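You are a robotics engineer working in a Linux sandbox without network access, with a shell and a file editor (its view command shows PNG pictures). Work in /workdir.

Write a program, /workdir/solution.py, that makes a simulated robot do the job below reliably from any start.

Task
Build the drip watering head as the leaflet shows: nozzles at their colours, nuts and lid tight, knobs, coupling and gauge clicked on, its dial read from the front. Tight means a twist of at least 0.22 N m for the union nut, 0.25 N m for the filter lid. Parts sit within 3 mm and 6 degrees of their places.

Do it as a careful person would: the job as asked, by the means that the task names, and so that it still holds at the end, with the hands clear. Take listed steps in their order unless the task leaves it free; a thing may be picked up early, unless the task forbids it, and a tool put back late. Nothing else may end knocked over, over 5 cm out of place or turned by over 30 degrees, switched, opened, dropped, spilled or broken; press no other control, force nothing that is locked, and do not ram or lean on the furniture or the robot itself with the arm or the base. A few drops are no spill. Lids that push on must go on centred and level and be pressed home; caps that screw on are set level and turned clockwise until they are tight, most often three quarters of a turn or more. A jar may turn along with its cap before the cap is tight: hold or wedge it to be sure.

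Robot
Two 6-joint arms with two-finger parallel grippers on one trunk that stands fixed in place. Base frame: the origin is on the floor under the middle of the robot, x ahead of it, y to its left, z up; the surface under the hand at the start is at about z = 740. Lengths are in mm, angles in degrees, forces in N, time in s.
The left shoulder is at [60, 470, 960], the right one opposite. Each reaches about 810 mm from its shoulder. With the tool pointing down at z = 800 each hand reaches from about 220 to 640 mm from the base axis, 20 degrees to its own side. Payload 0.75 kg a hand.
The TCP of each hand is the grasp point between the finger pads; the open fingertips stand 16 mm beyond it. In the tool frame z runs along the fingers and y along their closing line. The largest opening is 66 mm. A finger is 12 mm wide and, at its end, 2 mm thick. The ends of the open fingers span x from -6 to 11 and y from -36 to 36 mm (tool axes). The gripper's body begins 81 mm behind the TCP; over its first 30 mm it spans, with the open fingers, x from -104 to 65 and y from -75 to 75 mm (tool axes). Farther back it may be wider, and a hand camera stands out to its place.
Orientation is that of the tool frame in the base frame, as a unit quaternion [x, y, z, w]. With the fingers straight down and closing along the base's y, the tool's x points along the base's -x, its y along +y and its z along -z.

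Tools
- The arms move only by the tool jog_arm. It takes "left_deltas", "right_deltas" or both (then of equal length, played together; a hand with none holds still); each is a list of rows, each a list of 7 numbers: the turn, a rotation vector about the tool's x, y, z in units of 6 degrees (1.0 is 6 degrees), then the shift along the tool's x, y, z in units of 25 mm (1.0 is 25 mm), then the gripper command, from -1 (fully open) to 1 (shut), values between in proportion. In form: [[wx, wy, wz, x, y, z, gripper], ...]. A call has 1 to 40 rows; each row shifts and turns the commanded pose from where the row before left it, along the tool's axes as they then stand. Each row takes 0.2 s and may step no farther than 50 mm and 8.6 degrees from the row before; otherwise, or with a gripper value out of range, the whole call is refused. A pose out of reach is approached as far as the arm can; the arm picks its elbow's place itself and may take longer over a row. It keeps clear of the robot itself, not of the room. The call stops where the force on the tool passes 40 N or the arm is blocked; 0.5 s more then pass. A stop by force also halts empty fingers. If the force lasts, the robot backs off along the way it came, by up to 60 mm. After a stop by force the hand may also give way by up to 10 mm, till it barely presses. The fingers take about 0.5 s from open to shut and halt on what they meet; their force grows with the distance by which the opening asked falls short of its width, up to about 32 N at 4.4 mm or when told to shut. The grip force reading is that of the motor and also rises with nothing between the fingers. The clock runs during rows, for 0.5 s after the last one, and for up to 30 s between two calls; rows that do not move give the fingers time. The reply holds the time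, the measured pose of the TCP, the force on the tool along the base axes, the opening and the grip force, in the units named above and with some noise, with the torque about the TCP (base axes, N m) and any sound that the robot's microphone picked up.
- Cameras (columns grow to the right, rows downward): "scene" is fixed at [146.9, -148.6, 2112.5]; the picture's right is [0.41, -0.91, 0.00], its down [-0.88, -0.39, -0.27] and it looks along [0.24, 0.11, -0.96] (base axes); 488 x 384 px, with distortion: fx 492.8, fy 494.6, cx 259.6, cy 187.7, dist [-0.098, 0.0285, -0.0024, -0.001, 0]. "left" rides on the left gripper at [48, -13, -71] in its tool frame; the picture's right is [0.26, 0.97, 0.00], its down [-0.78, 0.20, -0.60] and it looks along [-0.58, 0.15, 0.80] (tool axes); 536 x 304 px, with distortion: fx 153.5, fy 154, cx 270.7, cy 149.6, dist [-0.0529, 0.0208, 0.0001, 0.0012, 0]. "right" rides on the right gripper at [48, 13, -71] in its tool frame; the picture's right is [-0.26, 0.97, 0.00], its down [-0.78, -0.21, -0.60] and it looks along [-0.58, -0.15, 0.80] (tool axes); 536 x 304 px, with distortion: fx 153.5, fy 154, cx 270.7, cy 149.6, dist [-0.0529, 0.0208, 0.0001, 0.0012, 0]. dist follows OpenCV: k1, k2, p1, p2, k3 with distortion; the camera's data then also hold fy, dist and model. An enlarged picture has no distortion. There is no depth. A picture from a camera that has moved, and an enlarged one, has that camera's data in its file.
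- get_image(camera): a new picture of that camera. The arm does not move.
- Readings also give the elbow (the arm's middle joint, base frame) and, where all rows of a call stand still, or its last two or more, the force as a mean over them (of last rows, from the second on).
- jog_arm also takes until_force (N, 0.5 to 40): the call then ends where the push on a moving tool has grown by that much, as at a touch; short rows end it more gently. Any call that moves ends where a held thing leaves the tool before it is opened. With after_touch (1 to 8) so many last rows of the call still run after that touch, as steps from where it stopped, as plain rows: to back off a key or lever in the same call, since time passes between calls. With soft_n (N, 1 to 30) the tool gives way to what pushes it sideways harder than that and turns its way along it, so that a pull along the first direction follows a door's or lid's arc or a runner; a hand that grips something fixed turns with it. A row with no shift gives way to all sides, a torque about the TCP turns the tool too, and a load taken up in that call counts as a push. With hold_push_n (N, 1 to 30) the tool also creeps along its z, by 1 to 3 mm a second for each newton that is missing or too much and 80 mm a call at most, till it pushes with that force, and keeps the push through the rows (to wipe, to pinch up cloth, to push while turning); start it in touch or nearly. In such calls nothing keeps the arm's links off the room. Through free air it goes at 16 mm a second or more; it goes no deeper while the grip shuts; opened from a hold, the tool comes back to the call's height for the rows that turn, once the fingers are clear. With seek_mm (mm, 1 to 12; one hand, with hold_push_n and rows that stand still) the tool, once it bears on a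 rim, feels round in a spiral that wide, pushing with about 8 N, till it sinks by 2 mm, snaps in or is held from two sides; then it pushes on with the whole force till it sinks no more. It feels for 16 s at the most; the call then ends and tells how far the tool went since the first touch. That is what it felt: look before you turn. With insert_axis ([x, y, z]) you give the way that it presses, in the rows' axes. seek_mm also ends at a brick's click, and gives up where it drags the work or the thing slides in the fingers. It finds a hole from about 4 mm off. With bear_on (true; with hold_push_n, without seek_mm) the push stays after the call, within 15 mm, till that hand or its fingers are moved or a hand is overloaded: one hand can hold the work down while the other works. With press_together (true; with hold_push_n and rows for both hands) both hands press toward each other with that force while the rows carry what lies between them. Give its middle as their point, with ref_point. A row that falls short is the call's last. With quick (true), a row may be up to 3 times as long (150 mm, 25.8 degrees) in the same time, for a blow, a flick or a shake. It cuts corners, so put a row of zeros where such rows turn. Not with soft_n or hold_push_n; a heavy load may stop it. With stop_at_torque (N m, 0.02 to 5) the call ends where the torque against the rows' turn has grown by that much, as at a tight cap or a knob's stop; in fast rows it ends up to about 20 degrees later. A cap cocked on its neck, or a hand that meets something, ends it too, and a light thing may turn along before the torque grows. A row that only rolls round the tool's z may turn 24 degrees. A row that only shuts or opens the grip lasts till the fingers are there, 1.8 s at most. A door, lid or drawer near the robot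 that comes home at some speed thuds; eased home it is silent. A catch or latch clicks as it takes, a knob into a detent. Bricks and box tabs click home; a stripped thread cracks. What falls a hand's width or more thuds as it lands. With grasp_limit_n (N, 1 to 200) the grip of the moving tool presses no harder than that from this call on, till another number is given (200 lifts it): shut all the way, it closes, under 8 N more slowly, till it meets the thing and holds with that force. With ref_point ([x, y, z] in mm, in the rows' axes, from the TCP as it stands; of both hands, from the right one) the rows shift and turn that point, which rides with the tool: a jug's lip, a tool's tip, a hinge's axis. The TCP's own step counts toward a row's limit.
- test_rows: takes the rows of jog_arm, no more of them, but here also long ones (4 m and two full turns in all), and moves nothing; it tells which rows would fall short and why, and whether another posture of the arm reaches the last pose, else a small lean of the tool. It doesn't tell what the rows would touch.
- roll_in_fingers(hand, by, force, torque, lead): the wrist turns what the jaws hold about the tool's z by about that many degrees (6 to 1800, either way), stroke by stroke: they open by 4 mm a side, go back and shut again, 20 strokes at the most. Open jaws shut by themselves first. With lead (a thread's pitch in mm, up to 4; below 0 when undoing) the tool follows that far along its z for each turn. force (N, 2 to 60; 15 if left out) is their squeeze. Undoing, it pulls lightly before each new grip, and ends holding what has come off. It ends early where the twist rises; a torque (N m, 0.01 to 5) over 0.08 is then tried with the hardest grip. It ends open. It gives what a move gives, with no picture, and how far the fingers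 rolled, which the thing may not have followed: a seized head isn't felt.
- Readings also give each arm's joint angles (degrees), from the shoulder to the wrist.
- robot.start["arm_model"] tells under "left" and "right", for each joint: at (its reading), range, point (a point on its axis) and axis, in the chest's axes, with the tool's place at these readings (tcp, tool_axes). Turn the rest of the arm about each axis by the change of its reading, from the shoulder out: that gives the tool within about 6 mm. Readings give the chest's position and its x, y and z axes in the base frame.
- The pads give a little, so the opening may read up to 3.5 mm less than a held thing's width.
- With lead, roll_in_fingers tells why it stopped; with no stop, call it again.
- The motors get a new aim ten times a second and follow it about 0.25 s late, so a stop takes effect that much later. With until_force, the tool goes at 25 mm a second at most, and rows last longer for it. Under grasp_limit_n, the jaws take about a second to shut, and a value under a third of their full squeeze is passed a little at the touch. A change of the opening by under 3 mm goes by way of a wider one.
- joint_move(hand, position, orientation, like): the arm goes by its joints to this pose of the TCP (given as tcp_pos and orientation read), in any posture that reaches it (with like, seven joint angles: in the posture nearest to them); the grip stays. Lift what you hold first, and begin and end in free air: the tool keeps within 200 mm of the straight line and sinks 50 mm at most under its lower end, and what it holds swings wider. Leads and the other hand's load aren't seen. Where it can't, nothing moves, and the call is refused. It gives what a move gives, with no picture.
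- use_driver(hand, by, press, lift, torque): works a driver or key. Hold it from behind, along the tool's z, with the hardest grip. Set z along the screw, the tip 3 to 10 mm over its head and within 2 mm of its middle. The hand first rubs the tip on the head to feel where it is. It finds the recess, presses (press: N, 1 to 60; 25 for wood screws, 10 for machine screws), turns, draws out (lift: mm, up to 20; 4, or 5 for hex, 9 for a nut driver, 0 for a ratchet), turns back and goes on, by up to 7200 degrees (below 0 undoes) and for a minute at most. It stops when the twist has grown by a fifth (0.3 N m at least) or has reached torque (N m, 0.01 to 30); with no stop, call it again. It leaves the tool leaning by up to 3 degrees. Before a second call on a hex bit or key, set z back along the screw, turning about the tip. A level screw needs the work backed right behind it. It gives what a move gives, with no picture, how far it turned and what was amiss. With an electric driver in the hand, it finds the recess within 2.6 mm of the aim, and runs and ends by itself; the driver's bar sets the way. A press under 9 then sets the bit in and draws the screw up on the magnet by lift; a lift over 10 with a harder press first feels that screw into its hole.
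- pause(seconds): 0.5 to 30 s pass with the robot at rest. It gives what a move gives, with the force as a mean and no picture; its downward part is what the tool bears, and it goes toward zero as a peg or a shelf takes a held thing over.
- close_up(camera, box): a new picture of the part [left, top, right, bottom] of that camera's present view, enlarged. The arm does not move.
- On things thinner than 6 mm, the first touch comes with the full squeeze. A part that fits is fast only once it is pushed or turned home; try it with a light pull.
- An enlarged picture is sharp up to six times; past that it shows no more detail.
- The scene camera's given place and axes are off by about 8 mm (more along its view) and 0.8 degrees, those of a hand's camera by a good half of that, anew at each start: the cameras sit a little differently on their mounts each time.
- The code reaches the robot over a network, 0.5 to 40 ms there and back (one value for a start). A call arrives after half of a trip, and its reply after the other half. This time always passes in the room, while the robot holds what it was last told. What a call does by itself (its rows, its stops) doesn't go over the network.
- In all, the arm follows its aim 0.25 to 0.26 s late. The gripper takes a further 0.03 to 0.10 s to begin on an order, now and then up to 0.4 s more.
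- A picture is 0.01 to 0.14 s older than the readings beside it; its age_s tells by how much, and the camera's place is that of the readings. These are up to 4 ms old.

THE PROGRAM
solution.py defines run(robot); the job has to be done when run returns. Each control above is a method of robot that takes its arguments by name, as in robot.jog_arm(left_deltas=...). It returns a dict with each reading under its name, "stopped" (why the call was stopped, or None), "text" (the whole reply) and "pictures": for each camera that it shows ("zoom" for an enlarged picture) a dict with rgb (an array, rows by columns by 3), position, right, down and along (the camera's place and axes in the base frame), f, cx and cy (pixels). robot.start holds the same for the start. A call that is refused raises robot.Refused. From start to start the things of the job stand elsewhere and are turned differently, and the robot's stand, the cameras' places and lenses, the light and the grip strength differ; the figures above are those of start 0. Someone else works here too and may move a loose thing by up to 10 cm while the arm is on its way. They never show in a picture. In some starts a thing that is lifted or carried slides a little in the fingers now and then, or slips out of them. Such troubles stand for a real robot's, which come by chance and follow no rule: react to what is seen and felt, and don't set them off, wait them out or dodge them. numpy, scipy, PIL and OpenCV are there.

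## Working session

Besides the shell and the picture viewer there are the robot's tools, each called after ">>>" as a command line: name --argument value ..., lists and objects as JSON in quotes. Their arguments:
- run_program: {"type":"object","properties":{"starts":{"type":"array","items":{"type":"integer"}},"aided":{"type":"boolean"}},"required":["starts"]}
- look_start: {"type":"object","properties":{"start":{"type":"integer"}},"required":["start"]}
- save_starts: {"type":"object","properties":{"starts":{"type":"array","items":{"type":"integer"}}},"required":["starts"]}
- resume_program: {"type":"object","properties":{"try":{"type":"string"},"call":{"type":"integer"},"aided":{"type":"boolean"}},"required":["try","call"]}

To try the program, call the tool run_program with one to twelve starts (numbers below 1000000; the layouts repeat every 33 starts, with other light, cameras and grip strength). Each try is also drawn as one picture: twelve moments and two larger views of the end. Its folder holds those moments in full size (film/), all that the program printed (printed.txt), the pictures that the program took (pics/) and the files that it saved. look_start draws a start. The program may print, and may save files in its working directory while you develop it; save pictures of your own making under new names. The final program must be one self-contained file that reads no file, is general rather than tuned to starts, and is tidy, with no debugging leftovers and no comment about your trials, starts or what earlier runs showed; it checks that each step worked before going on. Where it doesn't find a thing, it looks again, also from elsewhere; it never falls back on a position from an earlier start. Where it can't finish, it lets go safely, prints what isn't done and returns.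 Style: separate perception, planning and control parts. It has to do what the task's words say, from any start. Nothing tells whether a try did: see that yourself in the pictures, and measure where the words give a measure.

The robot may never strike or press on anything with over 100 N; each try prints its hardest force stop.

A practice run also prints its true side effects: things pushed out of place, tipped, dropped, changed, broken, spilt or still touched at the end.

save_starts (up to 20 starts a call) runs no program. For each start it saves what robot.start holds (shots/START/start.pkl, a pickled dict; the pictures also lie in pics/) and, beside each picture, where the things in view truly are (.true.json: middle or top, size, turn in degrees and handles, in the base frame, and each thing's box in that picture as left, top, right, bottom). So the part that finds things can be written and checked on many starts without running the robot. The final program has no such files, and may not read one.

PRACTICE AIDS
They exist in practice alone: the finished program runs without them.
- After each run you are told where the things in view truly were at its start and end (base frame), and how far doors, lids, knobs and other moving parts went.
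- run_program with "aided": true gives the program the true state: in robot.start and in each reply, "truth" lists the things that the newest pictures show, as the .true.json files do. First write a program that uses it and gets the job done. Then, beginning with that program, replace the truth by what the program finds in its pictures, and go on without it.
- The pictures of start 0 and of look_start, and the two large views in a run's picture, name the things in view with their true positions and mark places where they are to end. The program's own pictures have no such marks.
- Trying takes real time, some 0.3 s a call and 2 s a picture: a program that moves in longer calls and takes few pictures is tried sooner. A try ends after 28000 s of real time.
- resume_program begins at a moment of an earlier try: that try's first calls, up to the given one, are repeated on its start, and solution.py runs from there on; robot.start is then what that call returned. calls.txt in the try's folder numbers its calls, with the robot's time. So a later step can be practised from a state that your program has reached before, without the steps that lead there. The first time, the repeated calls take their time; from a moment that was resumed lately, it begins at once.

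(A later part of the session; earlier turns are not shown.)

```bash
cd /workdir; cat src/30_vision.py src/35_finding.py
```

```text
# ======================================================================================
# Perception: pictures
# ======================================================================================

NO_SOLIDS = np.zeros((0, 7))


def hidden_by(solids, eye, points, margin):
    """Which points lie behind one of the cylinders, each grown by the margin."""
    axis = solids[:, 3:6] - solids[:, :3]
    height, axis, origin, rays = length(axis), unit(axis), eye - solids[:, :3], points - eye
    level, climb = (origin * axis).sum(1), rays @ axis.T
    a = (rays ** 2).sum(1)[:, None] - climb ** 2 + 1e-9
    b = rays @ origin.T - climb * level
    c = (origin ** 2).sum(1) - level ** 2 - (solids[:, 6] + margin) ** 2
    root = np.sqrt(np.maximum(b * b - a * c, 0))
    climb = np.where(abs(climb) < 1e-6, 1e-6, climb)
    ends = (-margin - level) / climb, (height + margin - level) / climb
    enter, leave = np.maximum((-b - root) / a, np.minimum(*ends)), np.minimum((-b + root) / a, np.maximum(*ends))
    return ((enter < leave) & (enter < 1) & (leave > 0)).any(1)


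class View:
    """An undistorted picture, with the pose of its camera and of the hand that carries it."""

    def __init__(self, picture, camera, tool=None, gap=0.0, gains=1.0):
        self.rgb = picture["rgb"]
        self.size = np.array(self.rgb.shape[1::-1])
        self.focal, self.centre = picture["f"], np.array([picture["cx"], picture["cy"]])
        self.camera, self.tool, self.gap = camera, tool, gap
        self.smooth = cv2.GaussianBlur((self.rgb * gains).astype(np.float32), (0, 0), 0.9)
        self.grain = float(np.percentile(length(np.diff(self.smooth[::3], axis=1)), 30))
        self.heeded = np.ones(self.rgb.shape[:2], np.float32)       # the pixels whose edges count
        self.maps = {}

    @property
    def eye(self):
        return self.camera[:3, 3]

    def local(self, points):
        return (points - self.eye) @ self.camera[:3, :3]

    def pixels(self, points):
        local = self.local(points)
        return local[..., :2] / np.maximum(local[..., 2:], 1) * self.focal + self.centre

    def on_level(self, pixels, z):
        """Where the rays through the pixels meet a level plane."""
        flat = (pixels - self.centre) / self.focal
        rays = np.concatenate([flat, np.ones_like(flat[..., :1])], -1) @ self.camera[:3, :3].T
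        return self.eye + rays * (z - self.eye[2]) / np.minimum(rays[..., 2:], -1e-3)

    def scale(self, point):
        """Pixels per mm at a point."""
        return self.focal / max(self.local(point)[2], 30)

    def behind_fingers(self, points, margin=0.7):
        hidden = np.zeros(len(points), bool)
        if self.tool is None:
            return hidden
        local = carry(inverse(self.tool), np.vstack([self.eye, points]))
        for side, planes in itertools.product((-1, 1), FINGER_PLANES):
            outside = (local * (1, side, 1) - (0, self.gap / 2, 0)) @ planes[:, :3].T + planes[:, 3] - margin
            slope = outside[1:] - outside[0]
            crossing = -outside[0] / np.where(abs(slope) < 1e-9, 1e-9, slope)
            hidden |= np.where(slope < 0, crossing, 0).max(1) < np.where(slope >= 0, crossing, 1).min(1).clip(max=1)
        return hidden

    def shows(self, points, own=NO_SOLIDS, others=NO_SOLIDS):
        pixels = self.pixels(points)
        shown = (self.local(points)[:, 2] > 10) & (pixels > 3).all(1) & (pixels < self.size - 4).all(1)
        shown[shown] = ~hidden_by(own, self.eye, points[shown], -0.35)
        shown[shown] = ~(hidden_by(others, self.eye, points[shown], 0.7) | self.behind_fingers(points[shown]))
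        return shown

    def outline(self, shape, at, others=NO_SOLIDS, spacing=5.0):
        """The visible edge points of a shape (in its own frame), their pixels and their normals."""
        points, directions = shape.edges(carry(inverse(at), self.eye), spacing / self.scale(at[:3, 3]))
        shown = self.shows(carry(at, points), shape.solids(at), others)
        points, directions = points[shown], directions[shown]
        pixels = self.pixels(carry(at, points))
        along = unit(self.pixels(carry(at, points + 0.1 * directions)) - pixels)
        return points, pixels, along[:, ::-1] * (1, -1)

    def sample(self, pixels):
        pixels = pixels.astype(np.float32)
        return cv2.remap(self.smooth, pixels[..., 0], pixels[..., 1], cv2.INTER_LINEAR, borderMode=cv2.BORDER_REPLICATE)

    def contrast(self, shape, at):
        """How clearly the fainter parts of a shape's outline stand out."""
        _, pixels, normals = self.outline(shape, at)
        return np.percentile(length(self.sample(pixels[None] + 2 * normals) - self.sample(pixels[None] - 2 * normals)), 25)

    def edges_across(self, pixels, normals, reach):
        """Along each normal: the offsets of the picture's edges, and their strengths from 0 to 1."""
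        offsets, along = np.arange(-reach - 2, reach + 3), normals[:, None, ::-1] * (1, -1)
        line = pixels[:, None] + offsets[:, None] * normals[:, None]
        before, middle, after = (self.sample(line + k * along) for k in (-1.5, 0, 1.5))
        profile = (before + middle + after) / 3
        slope = length(profile[:, 2:] - profile[:, :-2]) / 2
        left, top, right = slope[:, :-2], slope[:, 1:-1], slope[:, 2:]
        crosswise = length(after - before)[:, 2:-2] / 3
        floor = 1.2 + 1.5 * self.grain
        heeded = cv2.remap(self.heeded, line[:, 2:-2].astype(np.float32), None, cv2.INTER_NEAREST) > 0
        peak = (top >= left) & (top > right) & (top > floor) & (top > 1.3 * crosswise) & heeded
        where = offsets[2:-2] + np.where(peak, 0.5 * (left - right) / np.minimum(left - 2 * top + right, -1e-6), 0)
        return where, np.where(peak, top / (top + 2 * floor), 0)

    def direction_maps(self, shrink):
        """How much each pixel of the shrunken picture looks like an edge of each of 8 directions."""
        if shrink not in self.maps:
            small, heeded = (cv2.resize(image, None, fx=1 / shrink, fy=1 / shrink, interpolation=cv2.INTER_AREA)
                             for image in (self.smooth, self.heeded))
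            gx, gy = cv2.Sobel(small, -1, 1, 0) / 8, cv2.Sobel(small, -1, 0, 1) / 8
            xx, xy, yy = (gx * gx).sum(2), (gx * gy).sum(2), (gy * gy).sum(2)
            strength = heeded * np.sqrt(xx + yy) / (np.sqrt(xx + yy) + 12)
            maps = []
            for a in np.arange(8) * np.pi / 8:
                share = (xx * np.cos(a) ** 2 + xy * np.sin(2 * a) + yy * np.sin(a) ** 2) / (xx + yy + 1e-3)
                maps.append(cv2.GaussianBlur((share ** 3 - 0.3) * strength, (0, 0), 0.8))
            self.maps[shrink] = np.array(maps, np.float32)
        return self.maps[shrink]


@dataclass
class Fit:
    pose: np.ndarray
    score: float = 0.0      # the share of the visible outline that lies on edges of the picture
    points: int = 0

    @property
    def evidence(self):
        """Tells a whole outline from one that explains only a piece of the thing."""
        return (self.score - 0.35) * np.sqrt(self.points)


def slide(view, shape, at, reach, grain, others=NO_SOLIDS):
    """Slides a shape level, by up to the reach, to where its outline fits best; gives the pose and a score."""
    scale = view.scale(at[:3, 3])
    shrink = int(max(1, round(grain * scale)))
    _, pixels, normals = view.outline(shape, at, others, spacing=2.5 * shrink)
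    if len(pixels) < 8:
        return at, 0.0
    span = int(reach * scale / shrink) + 1
    maps = np.pad(view.direction_maps(shrink), ((0, 0), (span, span + 1), (span, span + 1)))
    windows = np.lib.stride_tricks.sliding_window_view(maps, (2 * span + 1, 2 * span + 1), axis=(1, 2))
    cells = ((pixels + 0.5) / shrink).astype(int)
    bins = np.round(np.arctan2(normals[:, 1], normals[:, 0]) / np.pi * 8).astype(int) % 8
    scores = windows[bins, cells[:, 1], cells[:, 0]].mean(0)
    step = (np.array(np.unravel_index(scores.argmax(), scores.shape))[::-1] - span) * shrink
    here, there = view.on_level(np.array([pixels.mean(0), pixels.mean(0) + step]), at[2, 3] + 10)
    return shifted(at, there - here), float(scores.max())


def fit_edges(view, shape, start, spread, capture, others=NO_SOLIDS, prior=None, worth=15, axes=np.eye(3)):
    """Moves a shape till its outline lies on the picture's edges, which may be `capture` mm away.

    `spread` tells how far the pose may be from the prior one (by default the start), as a twist in the axes.
    `worth` is the number of independent measurements that the whole outline is good for.
    """
    at, prior = start, start if prior is None else prior
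    scale, both = view.scale(start[:3, 3]), np.kron(np.eye(2), axes)
    stiffness = both / np.square(spread) @ both.T
    fine = max(0.8, 0.15 * scale)
    rounds = int(np.log(max(capture * scale / fine, 1)) / np.log(1.5)) + 2
    for width in np.geomspace(max(capture * scale, fine), fine, rounds):
        points, pixels, normals = view.outline(shape, at, others)
        if len(points) < 10:
            return Fit(start)
        where, strength = view.edges_across(pixels, normals, int(2.5 * width) + 1)
        for _ in range(4):
            world = carry(at, points)
            offset = ((view.pixels(world) - pixels) * normals).sum(1)
            weights = strength * np.exp(-0.5 * ((where - offset[:, None]) / width) ** 2)
            total = weights.sum(1)
            error = (weights * where).sum(1) / (total + 1e-9) - offset
            trust = total / (total + 0.2) * min(1, worth / len(points)) / (0.5 * width) ** 2
            local = view.local(world)
            pull = np.c_[normals, -(normals * local[:, :2]).sum(1) / local[:, 2]] * view.focal / local[:, 2:]
            pull = pull @ view.camera[:3, :3].T
            jacobian = np.c_[pull, np.radians(np.cross(world - at[:3, 3], pull))]
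            at = moved(at, np.linalg.solve(jacobian.T @ (jacobian * trust[:, None]) + stiffness,
                                           jacobian.T @ (trust * error) + stiffness @ twist_between(at, prior)))
    near = (strength > 0) & (abs(where - offset[:, None]) < max(1.2, 0.35 * scale))
    return Fit(at, float(near.any(1).mean()), len(points))


# ======================================================================================
# Perception: finding the plate and the parts
# ======================================================================================

# Colours as the logarithms of red and of blue over green.
COLOURS = {"wood": (0.18, -0.22), "red": (0.73, -0.16), "green": (-0.45, -0.26), "blue": (-0.33, 0.54),
           "yellow": (0.17, -0.86), "grey": (-0.03, 0.06)}


def white_balance(view, plate, others):
    """The gains with which a camera shows the plate as grey."""
    points = carry(plate, lattice((-112, 112, 29), (-70, 95, 22), (PLATE_SIZE[2], PLATE_SIZE[2], 1)))
    columns, rows = view.pixels(points[view.shows(points, PLATE.solids(plate), others)]).round().astype(int).T
    colour = np.percentile(view.rgb[rows, columns], 30, axis=0) + 1
    return colour[1] / colour


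def colour_mask(view, colour):
    if "colours" not in view.maps:
        logs = np.log(view.smooth + 10)
        chroma = logs[..., None, ::2] - logs[..., None, 1:2]
        view.maps["colours"] = length(chroma - np.float32(list(COLOURS.values()))).argmin(-1)
    return view.maps["colours"] == list(COLOURS).index(colour)


def edges_of(view, kind):
    """The view in which a part's edges are sought. The gasket's are faint, so only its redness is kept."""
    if kind is not GASKET:
        return view
    logs, tint = np.log(view.smooth + 10), copy.copy(view)
    red = logs[..., :1] - logs[..., 1:2]
    tint.smooth = np.repeat(150 * (red - max(float(np.median(red)), 0.17) - 0.1).clip(0, 0.3), 3, 2)
    tint.maps, tint.grain = {}, 3.0
    return tint


def silhouette(view, points):
    return cv2.convexHull(view.pixels(points).clip(-3000, 3000).astype(np.float32))


def filled(view, outlines, grown=0):
    """A mask of the picture's pixels inside the outlines."""
    mask = np.zeros(view.rgb.shape[:2], np.uint8)
    for outline in outlines:
        cv2.fillConvexPoly(mask, outline.round().astype(np.int32), 1)
    return cv2.dilate(mask, np.ones((2 * grown + 1,) * 2, np.uint8)) > 0


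def finger_mask(view):
    fingers = [carry(view.tool, (np.vstack(pair) + (0, view.gap / 2, 0)) * (1, side, 1))
               for side in (-1, 1) for pair in zip(FINGER_CORNERS[:2], FINGER_CORNERS[1:3])]
    return filled(view, [silhouette(view, finger) for finger in fingers], grown=int(view.focal / 60))


def blobs(view, colour, hidden):
    """The outlines of the patches of a colour, and whether each is seen whole."""
    mask = cv2.morphologyEx((colour_mask(view, colour) & ~hidden).astype(np.uint8), cv2.MORPH_OPEN, np.ones((3, 3)))
    border = cv2.dilate(np.pad(hidden[1:-1, 1:-1], 1, constant_values=True).astype(np.uint8), np.ones((3, 3)))
    for contour in cv2.findContours(mask, cv2.RETR_EXTERNAL, cv2.CHAIN_APPROX_NONE)[0]:
        if cv2.contourArea(contour) > 25:
            whole = border[contour[:, 0, 1], contour[:, 0, 0]].mean() < 0.1
            yield cv2.convexHull(contour).astype(np.float32), whole


def overlap(a, b):
    common = cv2.intersectConvexConvex(a, b)[0]
    return common / (cv2.contourArea(a) + cv2.contourArea(b) - common + 1e-6)


def centre_of(outline):
    moments = cv2.moments(outline)
    return np.array([moments["m10"], moments["m01"]]) / (moments["m00"] + 1e-9)


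def coloured_points(kind, at):
    """The points that bound the patch of colour that a part shows."""
    return carry(at, kind.hull[kind.hull[:, 2] > kind.height - 1.5] if kind.shiny and at[2, 2] > 0.7 else kind.hull)


def share_of(view, colour, points, others=NO_SOLIDS):
    """The share of the visible points that show a colour."""
    columns, rows = view.pixels(points[view.shows(points, others=others)]).round().astype(int).T
    return colour_mask(view, colour)[rows, columns].sum() / max(len(rows), 4)


def colour_share(view, kind, at, others=NO_SOLIDS):
    """The share of a part's visible surface that shows its colour."""
    points = coloured_points(kind, at)
    return share_of(view, kind.colour, points.mean(0) + (points - points.mean(0)) * (0.92 if kind is GASKET else 0.75), others)


def attitudes(kind):
    """The ways in which a part may be laid out: upright or on its side."""
    yield np.eye(3)
    if kind not in RINGS:
        slant = np.degrees(np.arctan2(3.6, 30)) if kind.shape is NOZZLE_SHAPE else 0
        for yaw in range(0, 180 if kind.reversible else 360, 15):
            yield rot(UP * yaw) @ rot((0, 90 + slant, 0))


def spread_for(kind, at, across, height):
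    """How far a part that rests may be from a pose: one that stands can only be shifted."""
    if at[2, 2] < 0.7:
        return [across, across, height, 3, 3, 12]
    return [across, across, height] + [8 if kind in RINGS else 0.3] * 2 + [0.01]


def explain_blob(view, outline, kind):
    """The pose of a part that best explains a patch of colour."""
    guesses = []
    for turn in attitudes(kind):
        at = kind.resting(0, 0, BOARD + kind.raised, turn)
        at = shifted(at, (view.on_level(centre_of(outline), at[2, 3]) - at[:3, 3]))
        for _ in range(2):
            points = coloured_points(kind, at)
            here, there = view.on_level(np.array([centre_of(silhouette(view, points)), centre_of(outline)]),
                                        points[:, 2].mean())
            at = shifted(at, there - here)
        guesses.append((overlap(silhouette(view, coloured_points(kind, at)), outline), at))
    fits, edges = [Fit(np.eye(4))], edges_of(view, kind)
    for match, at in guesses[:1] + sorted(guesses[1:], key=lambda guess: -guess[0])[:2]:
        if match > 0.35:
            start, _ = slide(edges, kind.shape, at, 5, 0.7)
            fit = fit_edges(edges, kind.shape, start, spread_for(kind, at, 8, 4), 2)
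            match = max(overlap(silhouette(view, points), outline)
                        for points in (coloured_points(kind, fit.pose), carry(fit.pose, kind.hull)))
            fit.score *= min(1, match / 0.8) * (1 if at[2, 2] > 0.7 else 0.85)
            if kind in RINGS:
                fit.score *= 1 - 0.5 * share_of(view, kind.colour, carry(fit.pose, circle(1.5, kind.height, 6)))
            fits.append(fit)
    return max(fits, key=lambda fit: fit.score)


def find_parts(view, kinds, ignored=()):
    """The parts that a view shows whole. `ignored` are sets of points that bound other things."""
    hidden, found = finger_mask(view) | filled(view, [silhouette(view, points) for points in ignored]), []
    for colour in dict.fromkeys(kind.colour for kind in kinds):
        for outline, whole in blobs(view, colour, hidden):
            if whole:
                trials = [(kind, explain_blob(view, outline, kind)) for kind in kinds if kind.colour == colour]
                found.append(max(trials, key=lambda trial: trial[1].score))
    return [Part(kind, fit.pose, fit.score) for kind, fit in found if fit.score > 0.45]


def fit_resting(view, part, reach, others):
    """Finds a part again that rests within a reach of where it was."""
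    kind, edges = part.kind, edges_of(view, part.kind)
    start, _ = slide(edges, kind.shape, part.pose, reach, 0.7, others)
    fit = fit_edges(edges, kind.shape, start, spread_for(kind, start, 8, 6), 4 if kind is GASKET else 2, others, worth=25)
    if kind is SEAL and angle_between(fit.pose[:3, 2], UP) < 10:
        level = flat_pose(*fit.pose[:3, 3], heading(start[:, 0]))
        fit = fit_edges(view, kind.shape, level, [8, 8, 6, 0.01, 0.01, 0.01], 1, others)
    fit.score *= min(1, colour_share(view, kind, fit.pose, others) / 0.6)
    return fit


def fit_held(view, load, sure):
    """Finds a part between the fingers, also where it has slid or swung in them; `sure` if it was seen there before."""
    kind, at, pad = load.kind, view.tool @ load.pose, carry(view.tool, PAD)
    forward = unit(np.cross(view.tool[:3, 1], at[:3, 2]))
    axes = np.column_stack([forward, np.cross(at[:3, 2], forward), at[:3, 2]])
    edges, droop = edges_of(view, kind), 3 if kind is GASKET else 1.5
    fits = [fit_edges(edges, kind.shape, at, [2, 1, 2, droop, 2.5, 0.01], 1.5, worth=30, axes=axes)]
    if sure:
        fits.append(fit_edges(edges, kind.shape, at, [0.3] * 5 + [0.01], 0.4, axes=axes))
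        fits[0].score -= 0.06
    if max(fit.score for fit in fits) < 0.7:
        for x, z, swung in itertools.product((-4, 0, 4), (0, -5), (-12, 0, 12)):
            start = pose(pad + axes @ (x, 0, z), rot(axes[:, 1] * swung)) @ pose(-pad) @ at
            fits.append(fit_edges(edges, kind.shape, start, [4, 1, 4, droop, 8, 0.01], 2.5, worth=30, axes=axes))
            fits[-1].score -= 0.1
    for fit in fits:
        fit.score *= min(1, colour_share(view, kind, fit.pose) / 0.5)
    return max(fits, key=lambda fit: fit.score)


def fit_seated(view, seat, plate, others):
    """Finds a part on its fitting, also where it stands too high or aside, or hangs askew as the gasket may."""
    kind, edges, others = seat.kind, edges_of(view, seat.kind), np.vstack([others, PLATE.solids(plate)])

    def fit_from(start, credit=1.0):
        fit = fit_edges(edges, kind.shape, start, [2, 2, 4, 4, 4, 0.01], 3, others, worth=30)
        fit.score *= credit * min(1, colour_share(view, kind, fit.pose, others) / 0.5)
        return fit

    fits = [fit_from(plate @ seat.at(seat.height))]
    for z in (seat.height + 2, seat.rim):
        if fits[-1].score <= 0.8:
            fits.append(fit_from(slide(edges, kind.shape, plate @ seat.at(z), 8, 0.7, others)[0], 0.9))
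    if kind is not GASKET:
        return max(fits, key=lambda fit: fit.score)
    fits += [fit_from(plate @ seat.at(seat.home + 10.5, yaw) @ pose(turn=rot((0, 19, 0)))) for yaw in range(0, 360, 45)]
    return max(fits, key=lambda fit: fit.evidence)


def judge_seat(view, seat, plate, fit):
    """Whether a part is on its seat, and whether it lies flat. A seal shows as red in the outlet's mouth, not on its rim."""
    if seat.kind is SEAL:
        mouth, rim = (share_of(view, "red", carry(plate @ seat.at(seat.rim), circle(r, 0, 24))) for r in (6.5, 12.3))
        return mouth > 0.3 and rim < 0.2, mouth > 0.75
    off = twist_between(plate @ seat.at(seat.height), fit.pose)
    errors = np.array([length(off[:2]), abs(off[2]), length(off[3:5])])
    there = fit.score > 0.5 and (errors < {GASKET: (6, 16, 30), SCREEN: (3, 5, 5)}.get(seat.kind, (4, 8, 12))).all()
    if there and seat.kind is GAUGE:
        dial, match = read_dial(view, fit.pose)
        there = match < 0.35 or abs(dial) < 5.5
    return there, seat.kind is not GASKET or (errors[1:] < (5, 10)).all()


def fit_plate(view, guess, reach, others):
    """Finds the plate again within a reach of where it was."""
    if reach < 6:
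        return fit_edges(view, PLATE, guess, [4, 4, 3, 0.7, 0.7, 1], reach, others, worth=60)
    turned = [slide(view, PLATE, guess @ flat_pose(0, 0, 0, yaw), reach, 2.5, others) for yaw in range(-9, 10, 3)]
    return fit_edges(view, PLATE, max(turned, key=lambda trial: trial[1])[0], [30, 30, 20, 5, 5, 8], 7, others, worth=60)


def find_plate(view, others):
    """Finds the plate anywhere in a view."""
    centres = view.on_level(lattice((0.2, 0.8, 6), (0.25, 0.75, 3)) * view.size, TABLE)
    rough = [slide(view, PLATE, flat_pose(*centre, yaw), 45, 3.5, others) for centre in centres for yaw in range(0, 360, 9)]
    finer = [slide(view, PLATE, at, 15, 3.5, others) for at, _ in sorted(rough, key=lambda guess: -guess[1])[:30]]
    finer.sort(key=lambda guess: -guess[1] * len(view.outline(PLATE, guess[0], others)[0]) ** 0.5)
    return max((fit_plate(view, at, 15, others) for at, _ in finer[:4]), key=lambda fit: fit.score * min(1, fit.points / 250))


def label_votes(view, plate):
    """For each label, the share of it that shows each of the nozzles' colours."""
    patch = np.array([(x, LABEL_ROW + y, PLATE_SIZE[2]) for x in range(-24, 25, 4) for y in range(-6, 7, 3)])
    votes = []
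    for column in COLUMNS:
        points = carry(plate, patch + (column, 0, 0))
        columns, rows = view.pixels(points[view.shows(points, PLATE.solids(plate))]).round().astype(int).T
        votes.append([colour_mask(view, colour)[rows, columns].sum() / len(patch) for colour in NOZZLES])
    return np.array(votes)


def dial_pattern(image):
    """The fine detail of a dial, drawn at 3 pixels per mm, by angle and radius."""
    detail = cv2.GaussianBlur(image, (0, 0), 1.0) - cv2.GaussianBlur(image, (0, 0), 5.0)
    return [cv2.warpPolar(detail, (54, 360), (66 + dx, 66 + dy), 54, cv2.INTER_LINEAR)[:, 12:]
            for dx, dy in itertools.product((0, -1.5, 1.5), repeat=2)]


def drawn_dial():
    """The gauge's face when it is read from -y: nine ticks, the needle at the first, and BAR below the hub."""
    image = np.zeros((133, 133), np.uint8)
    strokes = [(225 - 33.75 * k, 15.2 if k % 2 else 12.8, 18, 255) for k in range(9)] + [(225, 0, 13, 150)]
    for angle, inner, outer, white in strokes:
        way = 3 * np.array([np.cos(np.radians(angle)), -np.sin(np.radians(angle))])
        ends = [tuple(np.round((66 + radius * way) * 16).astype(int)) for radius in (inner, outer)]
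        cv2.line(image, *ends, white, 3, cv2.LINE_AA, 4)
    cv2.putText(image, "BAR", (43, 107), cv2.FONT_HERSHEY_SIMPLEX, 0.76, 255, 2, cv2.LINE_AA)
    return dial_pattern(image.astype(np.float32))[0]


def read_dial(view, at):
    """By how much a gauge's dial is turned in the frame of a pose, and how well it then matches."""
    steps = (np.arange(133) - 66) / 3
    face = np.stack([*np.meshgrid(steps, -steps), np.full((133, 133), GAUGE.height)], -1)
    drawn, matches = drawn_dial(), []
    for seen in dial_pattern(view.sample(view.pixels(carry(at, face))).mean(2)):
        spectrum = (np.fft.rfft(seen, axis=0) * np.fft.rfft(drawn, axis=0).conj()).sum(1)
        matches.append(np.fft.irfft(spectrum) / (np.linalg.norm(seen) * np.linalg.norm(drawn) + 1e-6))
    matches = np.max(matches, axis=0)
    return wrap(-float(matches.argmax())), float(matches.max())
```

```bash
cd /workdir; cat src/37_fallen.py src/40_calibration.py src/70_lookout.py
```

```text
# ======================================================================================
# Perception: a part that has fallen
# ======================================================================================

def any_attitude(kind):
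    """Turns that cover all the ways in which a part may come to lie among other things."""
    step, last = np.degrees(7 / max(kind.radius, kind.height / 2)), 90 if kind.reversible else 180
    for tilt in np.linspace(0, last, round(90 / step) * last // 90 + 1):
        for yaw in np.linspace(0, 360, max(1, round(360 / step * np.sin(np.radians(tilt)))), endpoint=False):
            yield rot(UP * yaw) @ rot((0, tilt, 0))


class Clutter:
    """A view in which only those edges count that have a part's colour and belong to no known thing."""

    def __init__(self, view, kind, bench):
        self.view, self.kind, self.edges = view, kind, copy.copy(edges_of(view, kind))
        self.solids = np.vstack([bench.solids(), PLATE.solids(bench.plate.pose)])
        known = filled(view, [silhouette(view, hull) for hull in bench.patches(kind.colour)], grown=4) | finger_mask(view)
        heeded = cv2.dilate(colour_mask(view, kind.colour).astype(np.uint8), np.ones((7, 7))) & ~known
        for pixel in view.outline(PLATE, bench.plate.pose, spacing=2)[1]:
            cv2.circle(heeded, pixel.round().astype(int), 2, 0, -1)
        self.edges.heeded, self.edges.maps = heeded.astype(np.float32), {}

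    def guesses(self, centres, reach):
        """Poses within a reach of the centres, the likeliest first."""
        shape, middle = self.kind.shape, self.kind.middle
        slid = [slide(self.edges, shape, pose(centre - turn @ middle, turn), reach, 1.3)
                for centre in centres for turn in any_attitude(self.kind)]
        slid = sorted(slid, key=lambda guess: -guess[1])[:80]
        return [at for at, score in sorted(slid, key=lambda guess: -guess[1] * len(self.view.outline(shape, guess[0])[0]) ** 0.5)]

    def fit(self, start, eye, spread, capture):
        """Fits the part's outline; the spread is given across and along the ray from an eye."""
        view, kind = self.view, self.kind
        axes = rot(turn_onto(-UP, unit(start[:3, 3] - eye)))
        fit = fit_edges(self.edges, kind.shape, start, spread, capture, self.solids, worth=25, axes=axes)
        fit.score *= min(1, colour_share(view, kind, fit.pose, self.solids) / 0.6)
        fit.score *= min(1, fit.points / (0.6 * len(view.outline(kind.shape, fit.pose)[0]) + 1))
        return fit

    def pixel(self, at):
        return self.view.pixels(carry(at, self.kind.middle))

    def apart(self, poses, most):
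        """The poses, of which so many at most are kept for each place in the picture."""
        kept = []
        for at in poses:
            near = 0.7 * self.kind.radius * self.view.scale(at[:3, 3])
            if sum(length(self.pixel(at) - self.pixel(other)) < near for other in kept) < most:
                kept.append(at)
        return kept

    def candidates(self):
        """The poses in which the part may be lying in this view, the likeliest first."""
        pixels = lattice((0.2, 0.8, 3), (0.28, 0.72, 2)) * self.view.size
        guesses = self.guesses(np.vstack([self.view.on_level(pixels, TABLE + z) for z in (15, 42)]), 45)
        fits = [self.fit(at, self.view.eye, [6, 6, 12, 15, 15, 15], 3) for at in self.apart(guesses, 5)[:20]]
        whole = [fit for fit in fits if fit.score > 0.45 and self.view.shows(carry(fit.pose, self.kind.hull)).all()]
        return self.apart([fit.pose for fit in sorted(whole, key=lambda fit: -fit.evidence)], 1)

    def fit_both(self, at, second):
        """Fits the part in this view and a second one, each telling how far along the other's ray it lies."""
        for one, other, capture in ((second, self, 4), (self, second, 2.5), (second, self, 1.2)):
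            there = one.fit(at, other.view.eye, [1.5, 1.5, 10, 8, 8, 8], capture)
            at = there.pose
        here, kind = self.fit(at, second.view.eye, [0.6, 0.6, 0.6, 1, 1, 1], 0.8), self.kind
        inner = carry(at, kind.middle + (kind.hull - kind.middle) * (1 if kind is GASKET else 0.7))
        buried = hidden_by(self.solids, at[:3, 3] + 2000 * UP, inner, -2) | (inner[:, 2] < TABLE - 5)
        return Fit(at, np.sqrt(here.score * there.score) * (buried.mean() < 0.15), here.points + there.points)

    def confirm(self, candidate, second):
        """The pose near a candidate's ray that best fits both views. Some parts look much the same either way up."""
        middle, turn = self.kind.middle, candidate[:3, :3]
        centres = [self.view.on_level(self.pixel(candidate), TABLE + z) for z in range(5, 80, 14)]
        starts = second.guesses(centres, 7)[:8] + [pose(centre - turn @ middle, turn) for centre in centres]
        best = max((self.fit_both(at, second) for at in starts), key=lambda fit: fit.evidence)
        flipped = best.pose @ pose(2 * middle, rot((180, 0, 0)))
        ways = [[one.fit(at, one.view.eye, [0.01] * 6, 0.8) for one in (self, second)] for at in (best.pose, flipped)]
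        kept, turned = (sum(fit.points * (fit.score - 0.36) for fit in way) for way in ways)
        if flipped[2, 2] > 0 if self.kind.reversible else turned > kept:
            best.pose = flipped
        return best


# ======================================================================================
# Perception: where the hands, their cameras and the plate truly are
# ======================================================================================

def picture_pose(picture):
    axes = np.column_stack([picture["right"], picture["down"], picture["along"]])
    return pose(picture["position"], Rotation.from_matrix(axes).as_matrix())


def read_pose(reply, hand):
    return pose(reply[hand + "_tcp_pos"], Rotation.from_quat(reply[hand + "_orientation"]).as_matrix())


@dataclass(eq=False)
class Mark:
    """A thing that stands still at a known height while it is looked at."""
    x: float
    y: float
    z: float
    yaw: float = 0.0

    @property
    def pose(self):
        return flat_pose(self.x, self.y, self.z, self.yaw)


class Calibration:
    """Learns from sightings of marks how far each arm lies from its readings.

    For each arm it keeps the joints' zero errors, their give under the arm's weight, and a turn of
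    the camera about the fingertips.
    """

    SPREAD = np.array([2.0, 2.0, 2.0, 4.0, 2.5, 4.0] + [0.02, 0.15, 0.5, 0.7, 0.7, 0.02] + [0.35] * 3)
    NOISE = np.array([0.35] * 3 + [0.1] * 3)

    def __init__(self, start):
        chest = np.array(start["chest position"])
        self.arms = {h: Kinematics(start["arm_model"][h], chest) for h in HANDS}
        self.given_mounts = {h: inverse(read_pose(start, h)) @ picture_pose(start["pictures"][h]) for h in HANDS}
        self.mounts = dict(self.given_mounts)
        self.errors = {h: np.zeros(len(self.SPREAD)) for h in HANDS}
        self.sightings = {h: [] for h in HANDS}

    def joint_errors(self, hand, angles):
        return self.errors[hand][:6] + self.errors[hand][6:12] * self.arms[hand].weight_torques(angles)

    def read_angles(self, hand, true):
        """The readings at which an arm's joints stand at true angles."""
        return true - self.joint_errors(hand, true - self.arms[hand].errors)

    def mount(self, hand):
        return moved(pose(FINGERTIP), np.r_[0, 0, 0, self.errors[hand][12:]]) @ pose(-FINGERTIP) @ self.mounts[hand]

    def add_sighting(self, hand, angles, mark, seen):
        """Takes in a mark's pose as the camera saw it. The first sightings and the latest ones are kept."""
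        sightings = self.sightings[hand]
        sightings.append((angles, self.arms[hand].weight_torques(angles), mark, seen))
        if len(sightings) > 24:
            del sightings[10]
        for _ in range(4):
            if self.refine() < 0.2:
                break
        self.arms[hand].errors = self.joint_errors(hand, angles)

    def refine(self):
        """One step of robust least squares over all sightings; gives the step's size."""
        n = len(self.SPREAD)
        marks = list(dict.fromkeys(sighting[2] for hand in HANDS for sighting in self.sightings[hand]))
        stiffness = np.r_[np.tile(self.SPREAD ** -2, 2), np.full(3 * len(marks), 1e-4)]
        normal = np.diag(stiffness)
        pull = -stiffness * np.r_[self.errors["left"], self.errors["right"], np.zeros(3 * len(marks))]
        for side, hand in enumerate(HANDS):
            errors, mount = self.errors[hand], self.mount(hand)
            for angles, torques, mark, seen in self.sightings[hand]:
                tool, joints = self.arms[hand].jacobian(angles + errors[:6] + errors[6:12] * torques, FINGERTIP)
                miss = twist_between(tool @ pose(FINGERTIP), mark.pose @ inverse(mount @ seen) @ pose(FINGERTIP)) / self.NOISE
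                jacobian, first = np.zeros((6, len(stiffness))), n * side
                jacobian[:, first:first + 12] = np.c_[joints, joints * torques]
                jacobian[3:, first + 12:first + n] = tool[:3, :3]
                first = 2 * n + 3 * marks.index(mark)
                jacobian[:2, first:first + 2] = -np.eye(2)
                jacobian[:, first + 2] = -np.r_[np.radians(np.cross(UP, carry(tool, FINGERTIP) - mark.pose[:3, 3])), UP]
                jacobian /= self.NOISE[:, None]
                trust = max(0.02, 1 / (1 + miss @ miss / 25))
                normal += trust * jacobian.T @ jacobian
                pull += trust * jacobian.T @ miss
        step = np.linalg.solve(normal, pull)
        for side, hand in enumerate(HANDS):
            self.errors[hand] += step[side * n:side * n + n]
        for mark, (x, y, yaw) in zip(marks, step[2 * n:].reshape(-1, 3)):
            mark.x, mark.y, mark.yaw = mark.x + x, mark.y + y, mark.yaw + yaw
        return np.abs(step[:2 * n]).max()


def find_mount(picture, mount, gap):
    """Where the camera sits on the hand, from its picture of the open fingertips."""
    shape, tips = finger_shape(gap), pose(turn=tool_turn(0))
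    shape.lines = [(a - FINGERTIP, b - FINGERTIP) for a, b in shape.lines]
    view, fits = View(picture, tips @ pose(-FINGERTIP) @ mount), []
    for depth in np.arange(-20, 17, 2.5):
        start, _ = slide(view, shape, shifted(tips, depth * unit(view.eye)), 16, 0.8)
        fits.append(fit_edges(view, shape, start, [8, 8, 8, 0.4, 0.4, 0.4], 1.5, prior=tips, worth=40))
    best = max(fits, key=lambda fit: fit.score and fit.score * view.contrast(shape, fit.pose))
    return pose(FINGERTIP) @ inverse(best.pose) @ view.camera, best.score


# ======================================================================================
# Control: taking the cameras where they are needed
# ======================================================================================

def around(centre, radius, below, above):
    return np.vstack([circle(radius, z, 8) for z in (-below, above)]) + centre


class Lookout:
    """Keeps the bench and the calibration up to date."""

    def __init__(self, body, bench):
        self.body, self.bench, self.calibration = body, bench, body.calibration
        self.votes = np.zeros((3, 3))

    def arm_for(self, point, favourite=None):
        """The arm that is nearer to a point, unless the favourite is about as near."""
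        return min(self.body.arms.values(), key=lambda arm: length(point - arm.chain.shoulder) - 110 * (arm is favourite))

    def go_and_look(self, arm, target, distance, width, pitch=0, turn=0):
        """A view of the given half width of a target, from a distance; None if the arm cannot give one."""
        goal = viewpoint(arm.chain, self.calibration.mount(arm.hand), target, distance, pitch, turn)
        if goal is None:
            return None
        self.body.travel({arm: goal}, Room(self.bench))
        return arm.look(target + np.outer((-width, width), arm.camera[:3, 0]), border=0)

    def obstacles(self, arm, without=None):
        return np.vstack([self.bench.solids(without)] + ([arm.held.solids] if arm.load else []))

    # --- The plate --------------------------------------------------------------------

    def take_plate(self, arm, view, fit, fresh):
        """Takes in a sighting of the plate; `fresh` if it may have moved since the last one."""
        if fresh:
            self.bench.plate = Mark(*fit.pose[:2, 3], TABLE, heading(fit.pose[:, 0]))
        seen = inverse(view.camera) @ fit.pose
        self.calibration.add_sighting(arm.hand, arm.angles, self.bench.plate, seen)
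        return arm.camera @ seen

    def see_plate(self, arm, view, fresh=False):
        """The plate's pose as a close view shows it."""
        others = self.obstacles(arm)
        fit = fit_plate(view, self.bench.plate.pose, 2.5, others)
        if fit.score < 0.68:
            wider = [fit_plate(view, self.bench.plate.pose, reach, others) for reach in (5, 25)]
            fit = max([fit] + [fit_plate(view, trial.pose, 2.5, others) for trial in wider], key=lambda fit: fit.score)
        if fit.score < 0.55 or fit.points < 60:
            raise Trouble("the plate is not seen where it was")
        jump = length(carry(fit.pose, PLATE_CORNERS) - carry(self.bench.plate.pose, PLATE_CORNERS)).min()
        return self.take_plate(arm, view, fit, fresh or jump > 4)

    def locate_plate(self):
        """Looks for the plate where it was, and then all over the table."""
        known = self.bench.plate
        targets = [(known.x, known.y)] if known else []
        targets += [(470, 20), (580, 20), (340, 20), (470, 180), (470, -150), (300, 180), (300, -150)]
        for turn, (x, y) in itertools.product((0, 30), targets):
            target = np.array([x, y, TABLE + 25])
            arm = self.arm_for(target)
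            view, others = self.go_and_look(arm, target, 440, 310, 10, turn), self.obstacles(arm)
            if view is None:
                continue
            fits = [find_plate(view, others)] + ([fit_plate(view, known.pose, 40, others)] if known else [])
            fit = max(fits, key=lambda fit: fit.score)
            if fit.score > 0.72 and fit.points > 150:
                self.bench.plate = Mark(*fit.pose[:2, 3], TABLE, heading(fit.pose[:, 0]))
                return
        raise Trouble("the plate is not to be found")

    def sight_plate(self, arm, views):
        """Looks at the whole plate from several sides, which teaches the arm where it is; gives how many views were good."""
        balances = []
        for distance, pitch, turn in views:
            view = self.go_and_look(arm, self.bench.plate.pose[:3, 3] + 30 * UP, distance, 240, pitch, turn)
            if view is None:
                continue
            fit = fit_plate(view, self.bench.plate.pose, 50, self.obstacles(arm))
            fit = fit_plate(view, fit.pose, 2.5, self.obstacles(arm))
            if fit.score > 0.72:
                self.votes += label_votes(view, fit.pose)
                self.take_plate(arm, view, fit, fresh=False)
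                balances.append(white_balance(view, fit.pose, self.obstacles(arm)))
        if len(balances) > 1:
            arm.gains = np.median(balances, axis=0)
        return len(balances)

    def see_mount(self, arm):
        """Finds a camera on its hand; where the fingertips stand out badly, also against other backgrounds."""
        given, trials = self.calibration.given_mounts[arm.hand], []
        for ahead in (0, 80, 160):
            if ahead:
                arm.move(shifted(parking(arm.chain), (ahead, 0, 0)))
            trials.append(find_mount(arm.picture([170, 80, 370, 200]), given, arm.gap))
            if trials[-1][1] > 0.88:
                break
        self.calibration.mounts[arm.hand], _ = max(trials, key=lambda trial: trial[1])

    def calibrate(self):
        """Finds each camera on its hand, and each arm's errors."""
        for arm in self.body.arms.values():
            self.see_mount(arm)
        self.locate_plate()
        for arm in self.body.arms.values():
            if self.sight_plate(arm, [(380, 25, 0), (300, 20, -30), (280, 30, 25), (260, 12, 0)]) < 3:
                raise Trouble(f"the {arm.hand} camera does not show the plate well")

    def label_colours(self):
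        orders = itertools.permutations(range(3))
        return [list(NOZZLES)[k] for k in max(orders, key=lambda order: self.votes[range(3), order].sum())]

    # --- The loose parts --------------------------------------------------------------

    def take_parts(self, view):
        """Takes in the parts that a view shows; of two in one place the better seen one stays."""
        bench = self.bench
        found = find_parts(view, KINDS, [carry(bench.plate.pose, PLATE_HULL)] + [part.hull for part in bench.mounted()])
        old = [part for part in bench.loose
               if not view.shows(part.hull).all() or colour_share(view, part.kind, part.pose) > 0.1]
        bench.loose = []
        for part in sorted(old + found, key=lambda part: -part.score):
            apart = (length((part.centre - other.centre)[:2]) > max(0.8 * (part.kind.radius + other.kind.radius), 20)
                     for other in bench.loose)
            if all(apart) and part.centre[0] < bench.back + 60:
                bench.loose.append(part)

    def sweep(self, near, distance, width, margin, pitch, turn, others=NO_SOLIDS):
        """Views that cover the table, outward from a place, and overlap by a margin. One side is finished first."""
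        cells, arm = lattice((220, 730, 18), (-570, 570, 39), (BOARD + 10, BOARD + 10, 1)), None
        other_side = (cells[:, 1] * np.sign(near[1]) < -60) & (abs(near[1]) > 150)
        cells = cells[np.argsort(length((cells - near)[:, :2]) + 400 * other_side)]
        while len(cells):
            target = cells[(abs(cells - cells[0])[:, :2] < (0.52 * width, 0.88 * width)).all(1)].mean(0) / 2 + cells[0] / 2
            arm, covered = self.arm_for(target, arm), length(cells - cells[0]) < 40
            view = self.go_and_look(arm, target, distance, width, pitch, turn - 0.5 * heading(target - arm.chain.shoulder))
            if view is not None:
                covered |= np.all([view.shows(cells, others=others)]
                                  + [view.shows(cells + offset) for offset in around(0, margin, 10, 30)], axis=0)
                yield view
            cells = cells[~covered]

    def search(self, near, views, kind=None):
        """Looks over the table till all the parts needed, or those of one kind, are known."""
        def wanting():
            return kind in self.bench.missing() if kind else self.bench.missing()

        for part in self.bench.loose:
            part.score = min(part.score, 0.7)
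        for pitch, turn in ((5, 0), (20, 35)):
            for view in itertools.islice(self.sweep(near, 360, 250, 42, pitch, turn), views if wanting() else 0):
                self.take_parts(view)
                if not wanting():
                    return

    def clutter(self, view, kind):
        """Sets a view right by what it shows of the plate, and tells its edges from those of the known things."""
        plate = self.bench.plate.pose
        fit = fit_plate(view, plate, 4, self.bench.solids())
        if fit.score > 0.65 and fit.points > 80:
            view.camera, view.tool = (plate @ inverse(fit.pose) @ at for at in (view.camera, view.tool))
        return Clutter(view, kind, self.bench)

    def search_fallen(self, near, views, kind):
        """Looks for a part in any attitude, also on the plate, and makes sure of it from a second side."""
        solids, margin = PLATE.solids(self.bench.plate.pose), max(kind.radius, kind.height / 2)
        for view in itertools.islice(self.sweep(near, 230, 125, margin, 5, 0, solids), views):
            first = self.clutter(view, kind)
            for candidate, side in itertools.product(first.candidates()[:2], (1, -1)):
                target = view.on_level(first.pixel(candidate), TABLE + 25)
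                seconds = (self.go_and_look(self.arm_for(target), target, 190, 100, 15, side * turn) for turn in (70, 40, 20))
                second = next(filter(None, seconds), None)
                fit = first.confirm(candidate, self.clutter(second, kind)) if second else Fit(candidate)
                if fit.score > (0.68 if kind.colour == "grey" else 0.56):      # the plate is grey too
                    self.bench.loose.append(Part(kind, self.bench.grounded(Part(kind, fit.pose))))
                    return

    def see_part(self, arm, part, reach):
        """Brings a part's pose up to date from where the hand stands; tells whether it was found."""
        view = arm.look(around(part.centre, part.kind.radius + reach, *[part.kind.height / 2] * 2))
        fit = fit_resting(view, part, reach, np.vstack([self.obstacles(arm, part), PLATE.solids(self.bench.plate.pose)]))
        if fit.score > 0.5:
            part.pose, part.score = fit.pose, max(part.score, fit.score)
            self.see_dial(view, part, part.pose)
        return fit.score > 0.5

    def see_held(self, arm, sure=True):
        """Brings the hold up to date; `sure` if the part has been seen in it before."""
        view = arm.look(around(arm.held.centre, arm.load.kind.radius + 6, *[arm.load.kind.height / 2 + 4] * 2))
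        fit = fit_held(view, arm.load, sure)
        if fit.score < 0.4:
            raise Trouble(f"the {arm.load.kind.name} is not seen between the fingers")
        arm.load.pose = inverse(view.tool) @ fit.pose
        self.see_dial(view, arm.load, fit.pose)

    @staticmethod
    def see_dial(view, part, at):
        if part.kind is GAUGE and at[2, 2] > 0.7:
            dial, match = read_dial(view, at)
            part.dial = dial if match > 0.35 else part.dial

    # --- The parts on the plate -------------------------------------------------------

    def seat_views(self, seat, arm):
        """Views of a seat, each with the plate's pose in it: from where the arm stands, if one is given, and from elsewhere."""
        for pitch, turn in [(None, None)] * bool(arm) + [(0, 0), (10, 35), (10, -35)]:
            middle = self.bench.place(seat, seat.height + seat.kind.height / 2)
            if pitch is not None:
                arm = self.arm_for(middle, arm)
                goal = viewpoint(arm.chain, self.calibration.mount(arm.hand), middle, 150, pitch, turn)
                if goal is None:
                    continue
                self.body.travel({arm: goal}, Room(self.bench))
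            view = arm.look(around(middle, 50, 25, seat.kind.height / 2 + 5))
            plate = self.see_plate(arm, view)
            view.camera = arm.camera
            yield view, plate

    def see_seated(self, seat, arm=None):
        """Tells whether a part is on its seat. If not, the seat counts as empty and the part as loose or as missing."""
        fits = []
        for view, plate in self.seat_views(seat, arm):
            fits.append(fit_seated(view, seat, plate, self.bench.solids(seat)))
            there, flat = judge_seat(view, seat, plate, fits[-1])
            if there:
                if seat.fastening == "none":
                    seat.fast, seat.done = flat, seat.done and flat
                if seat.kind is GASKET:
                    seat.low_side = unit((inverse(plate) @ fits[-1].pose)[:3, 2] * (1, 1, 0))
                return True
        best = max(fits, key=lambda fit: fit.score, default=Fit(None))
        if best.score > WELL_SEEN and not seat.turned:
            self.bench.loose.append(Part(seat.kind, best.pose, best.score))
        self.bench.last_seen[seat.kind] = self.bench.place(seat, BOARD)
        seat.empty()
        return False
```

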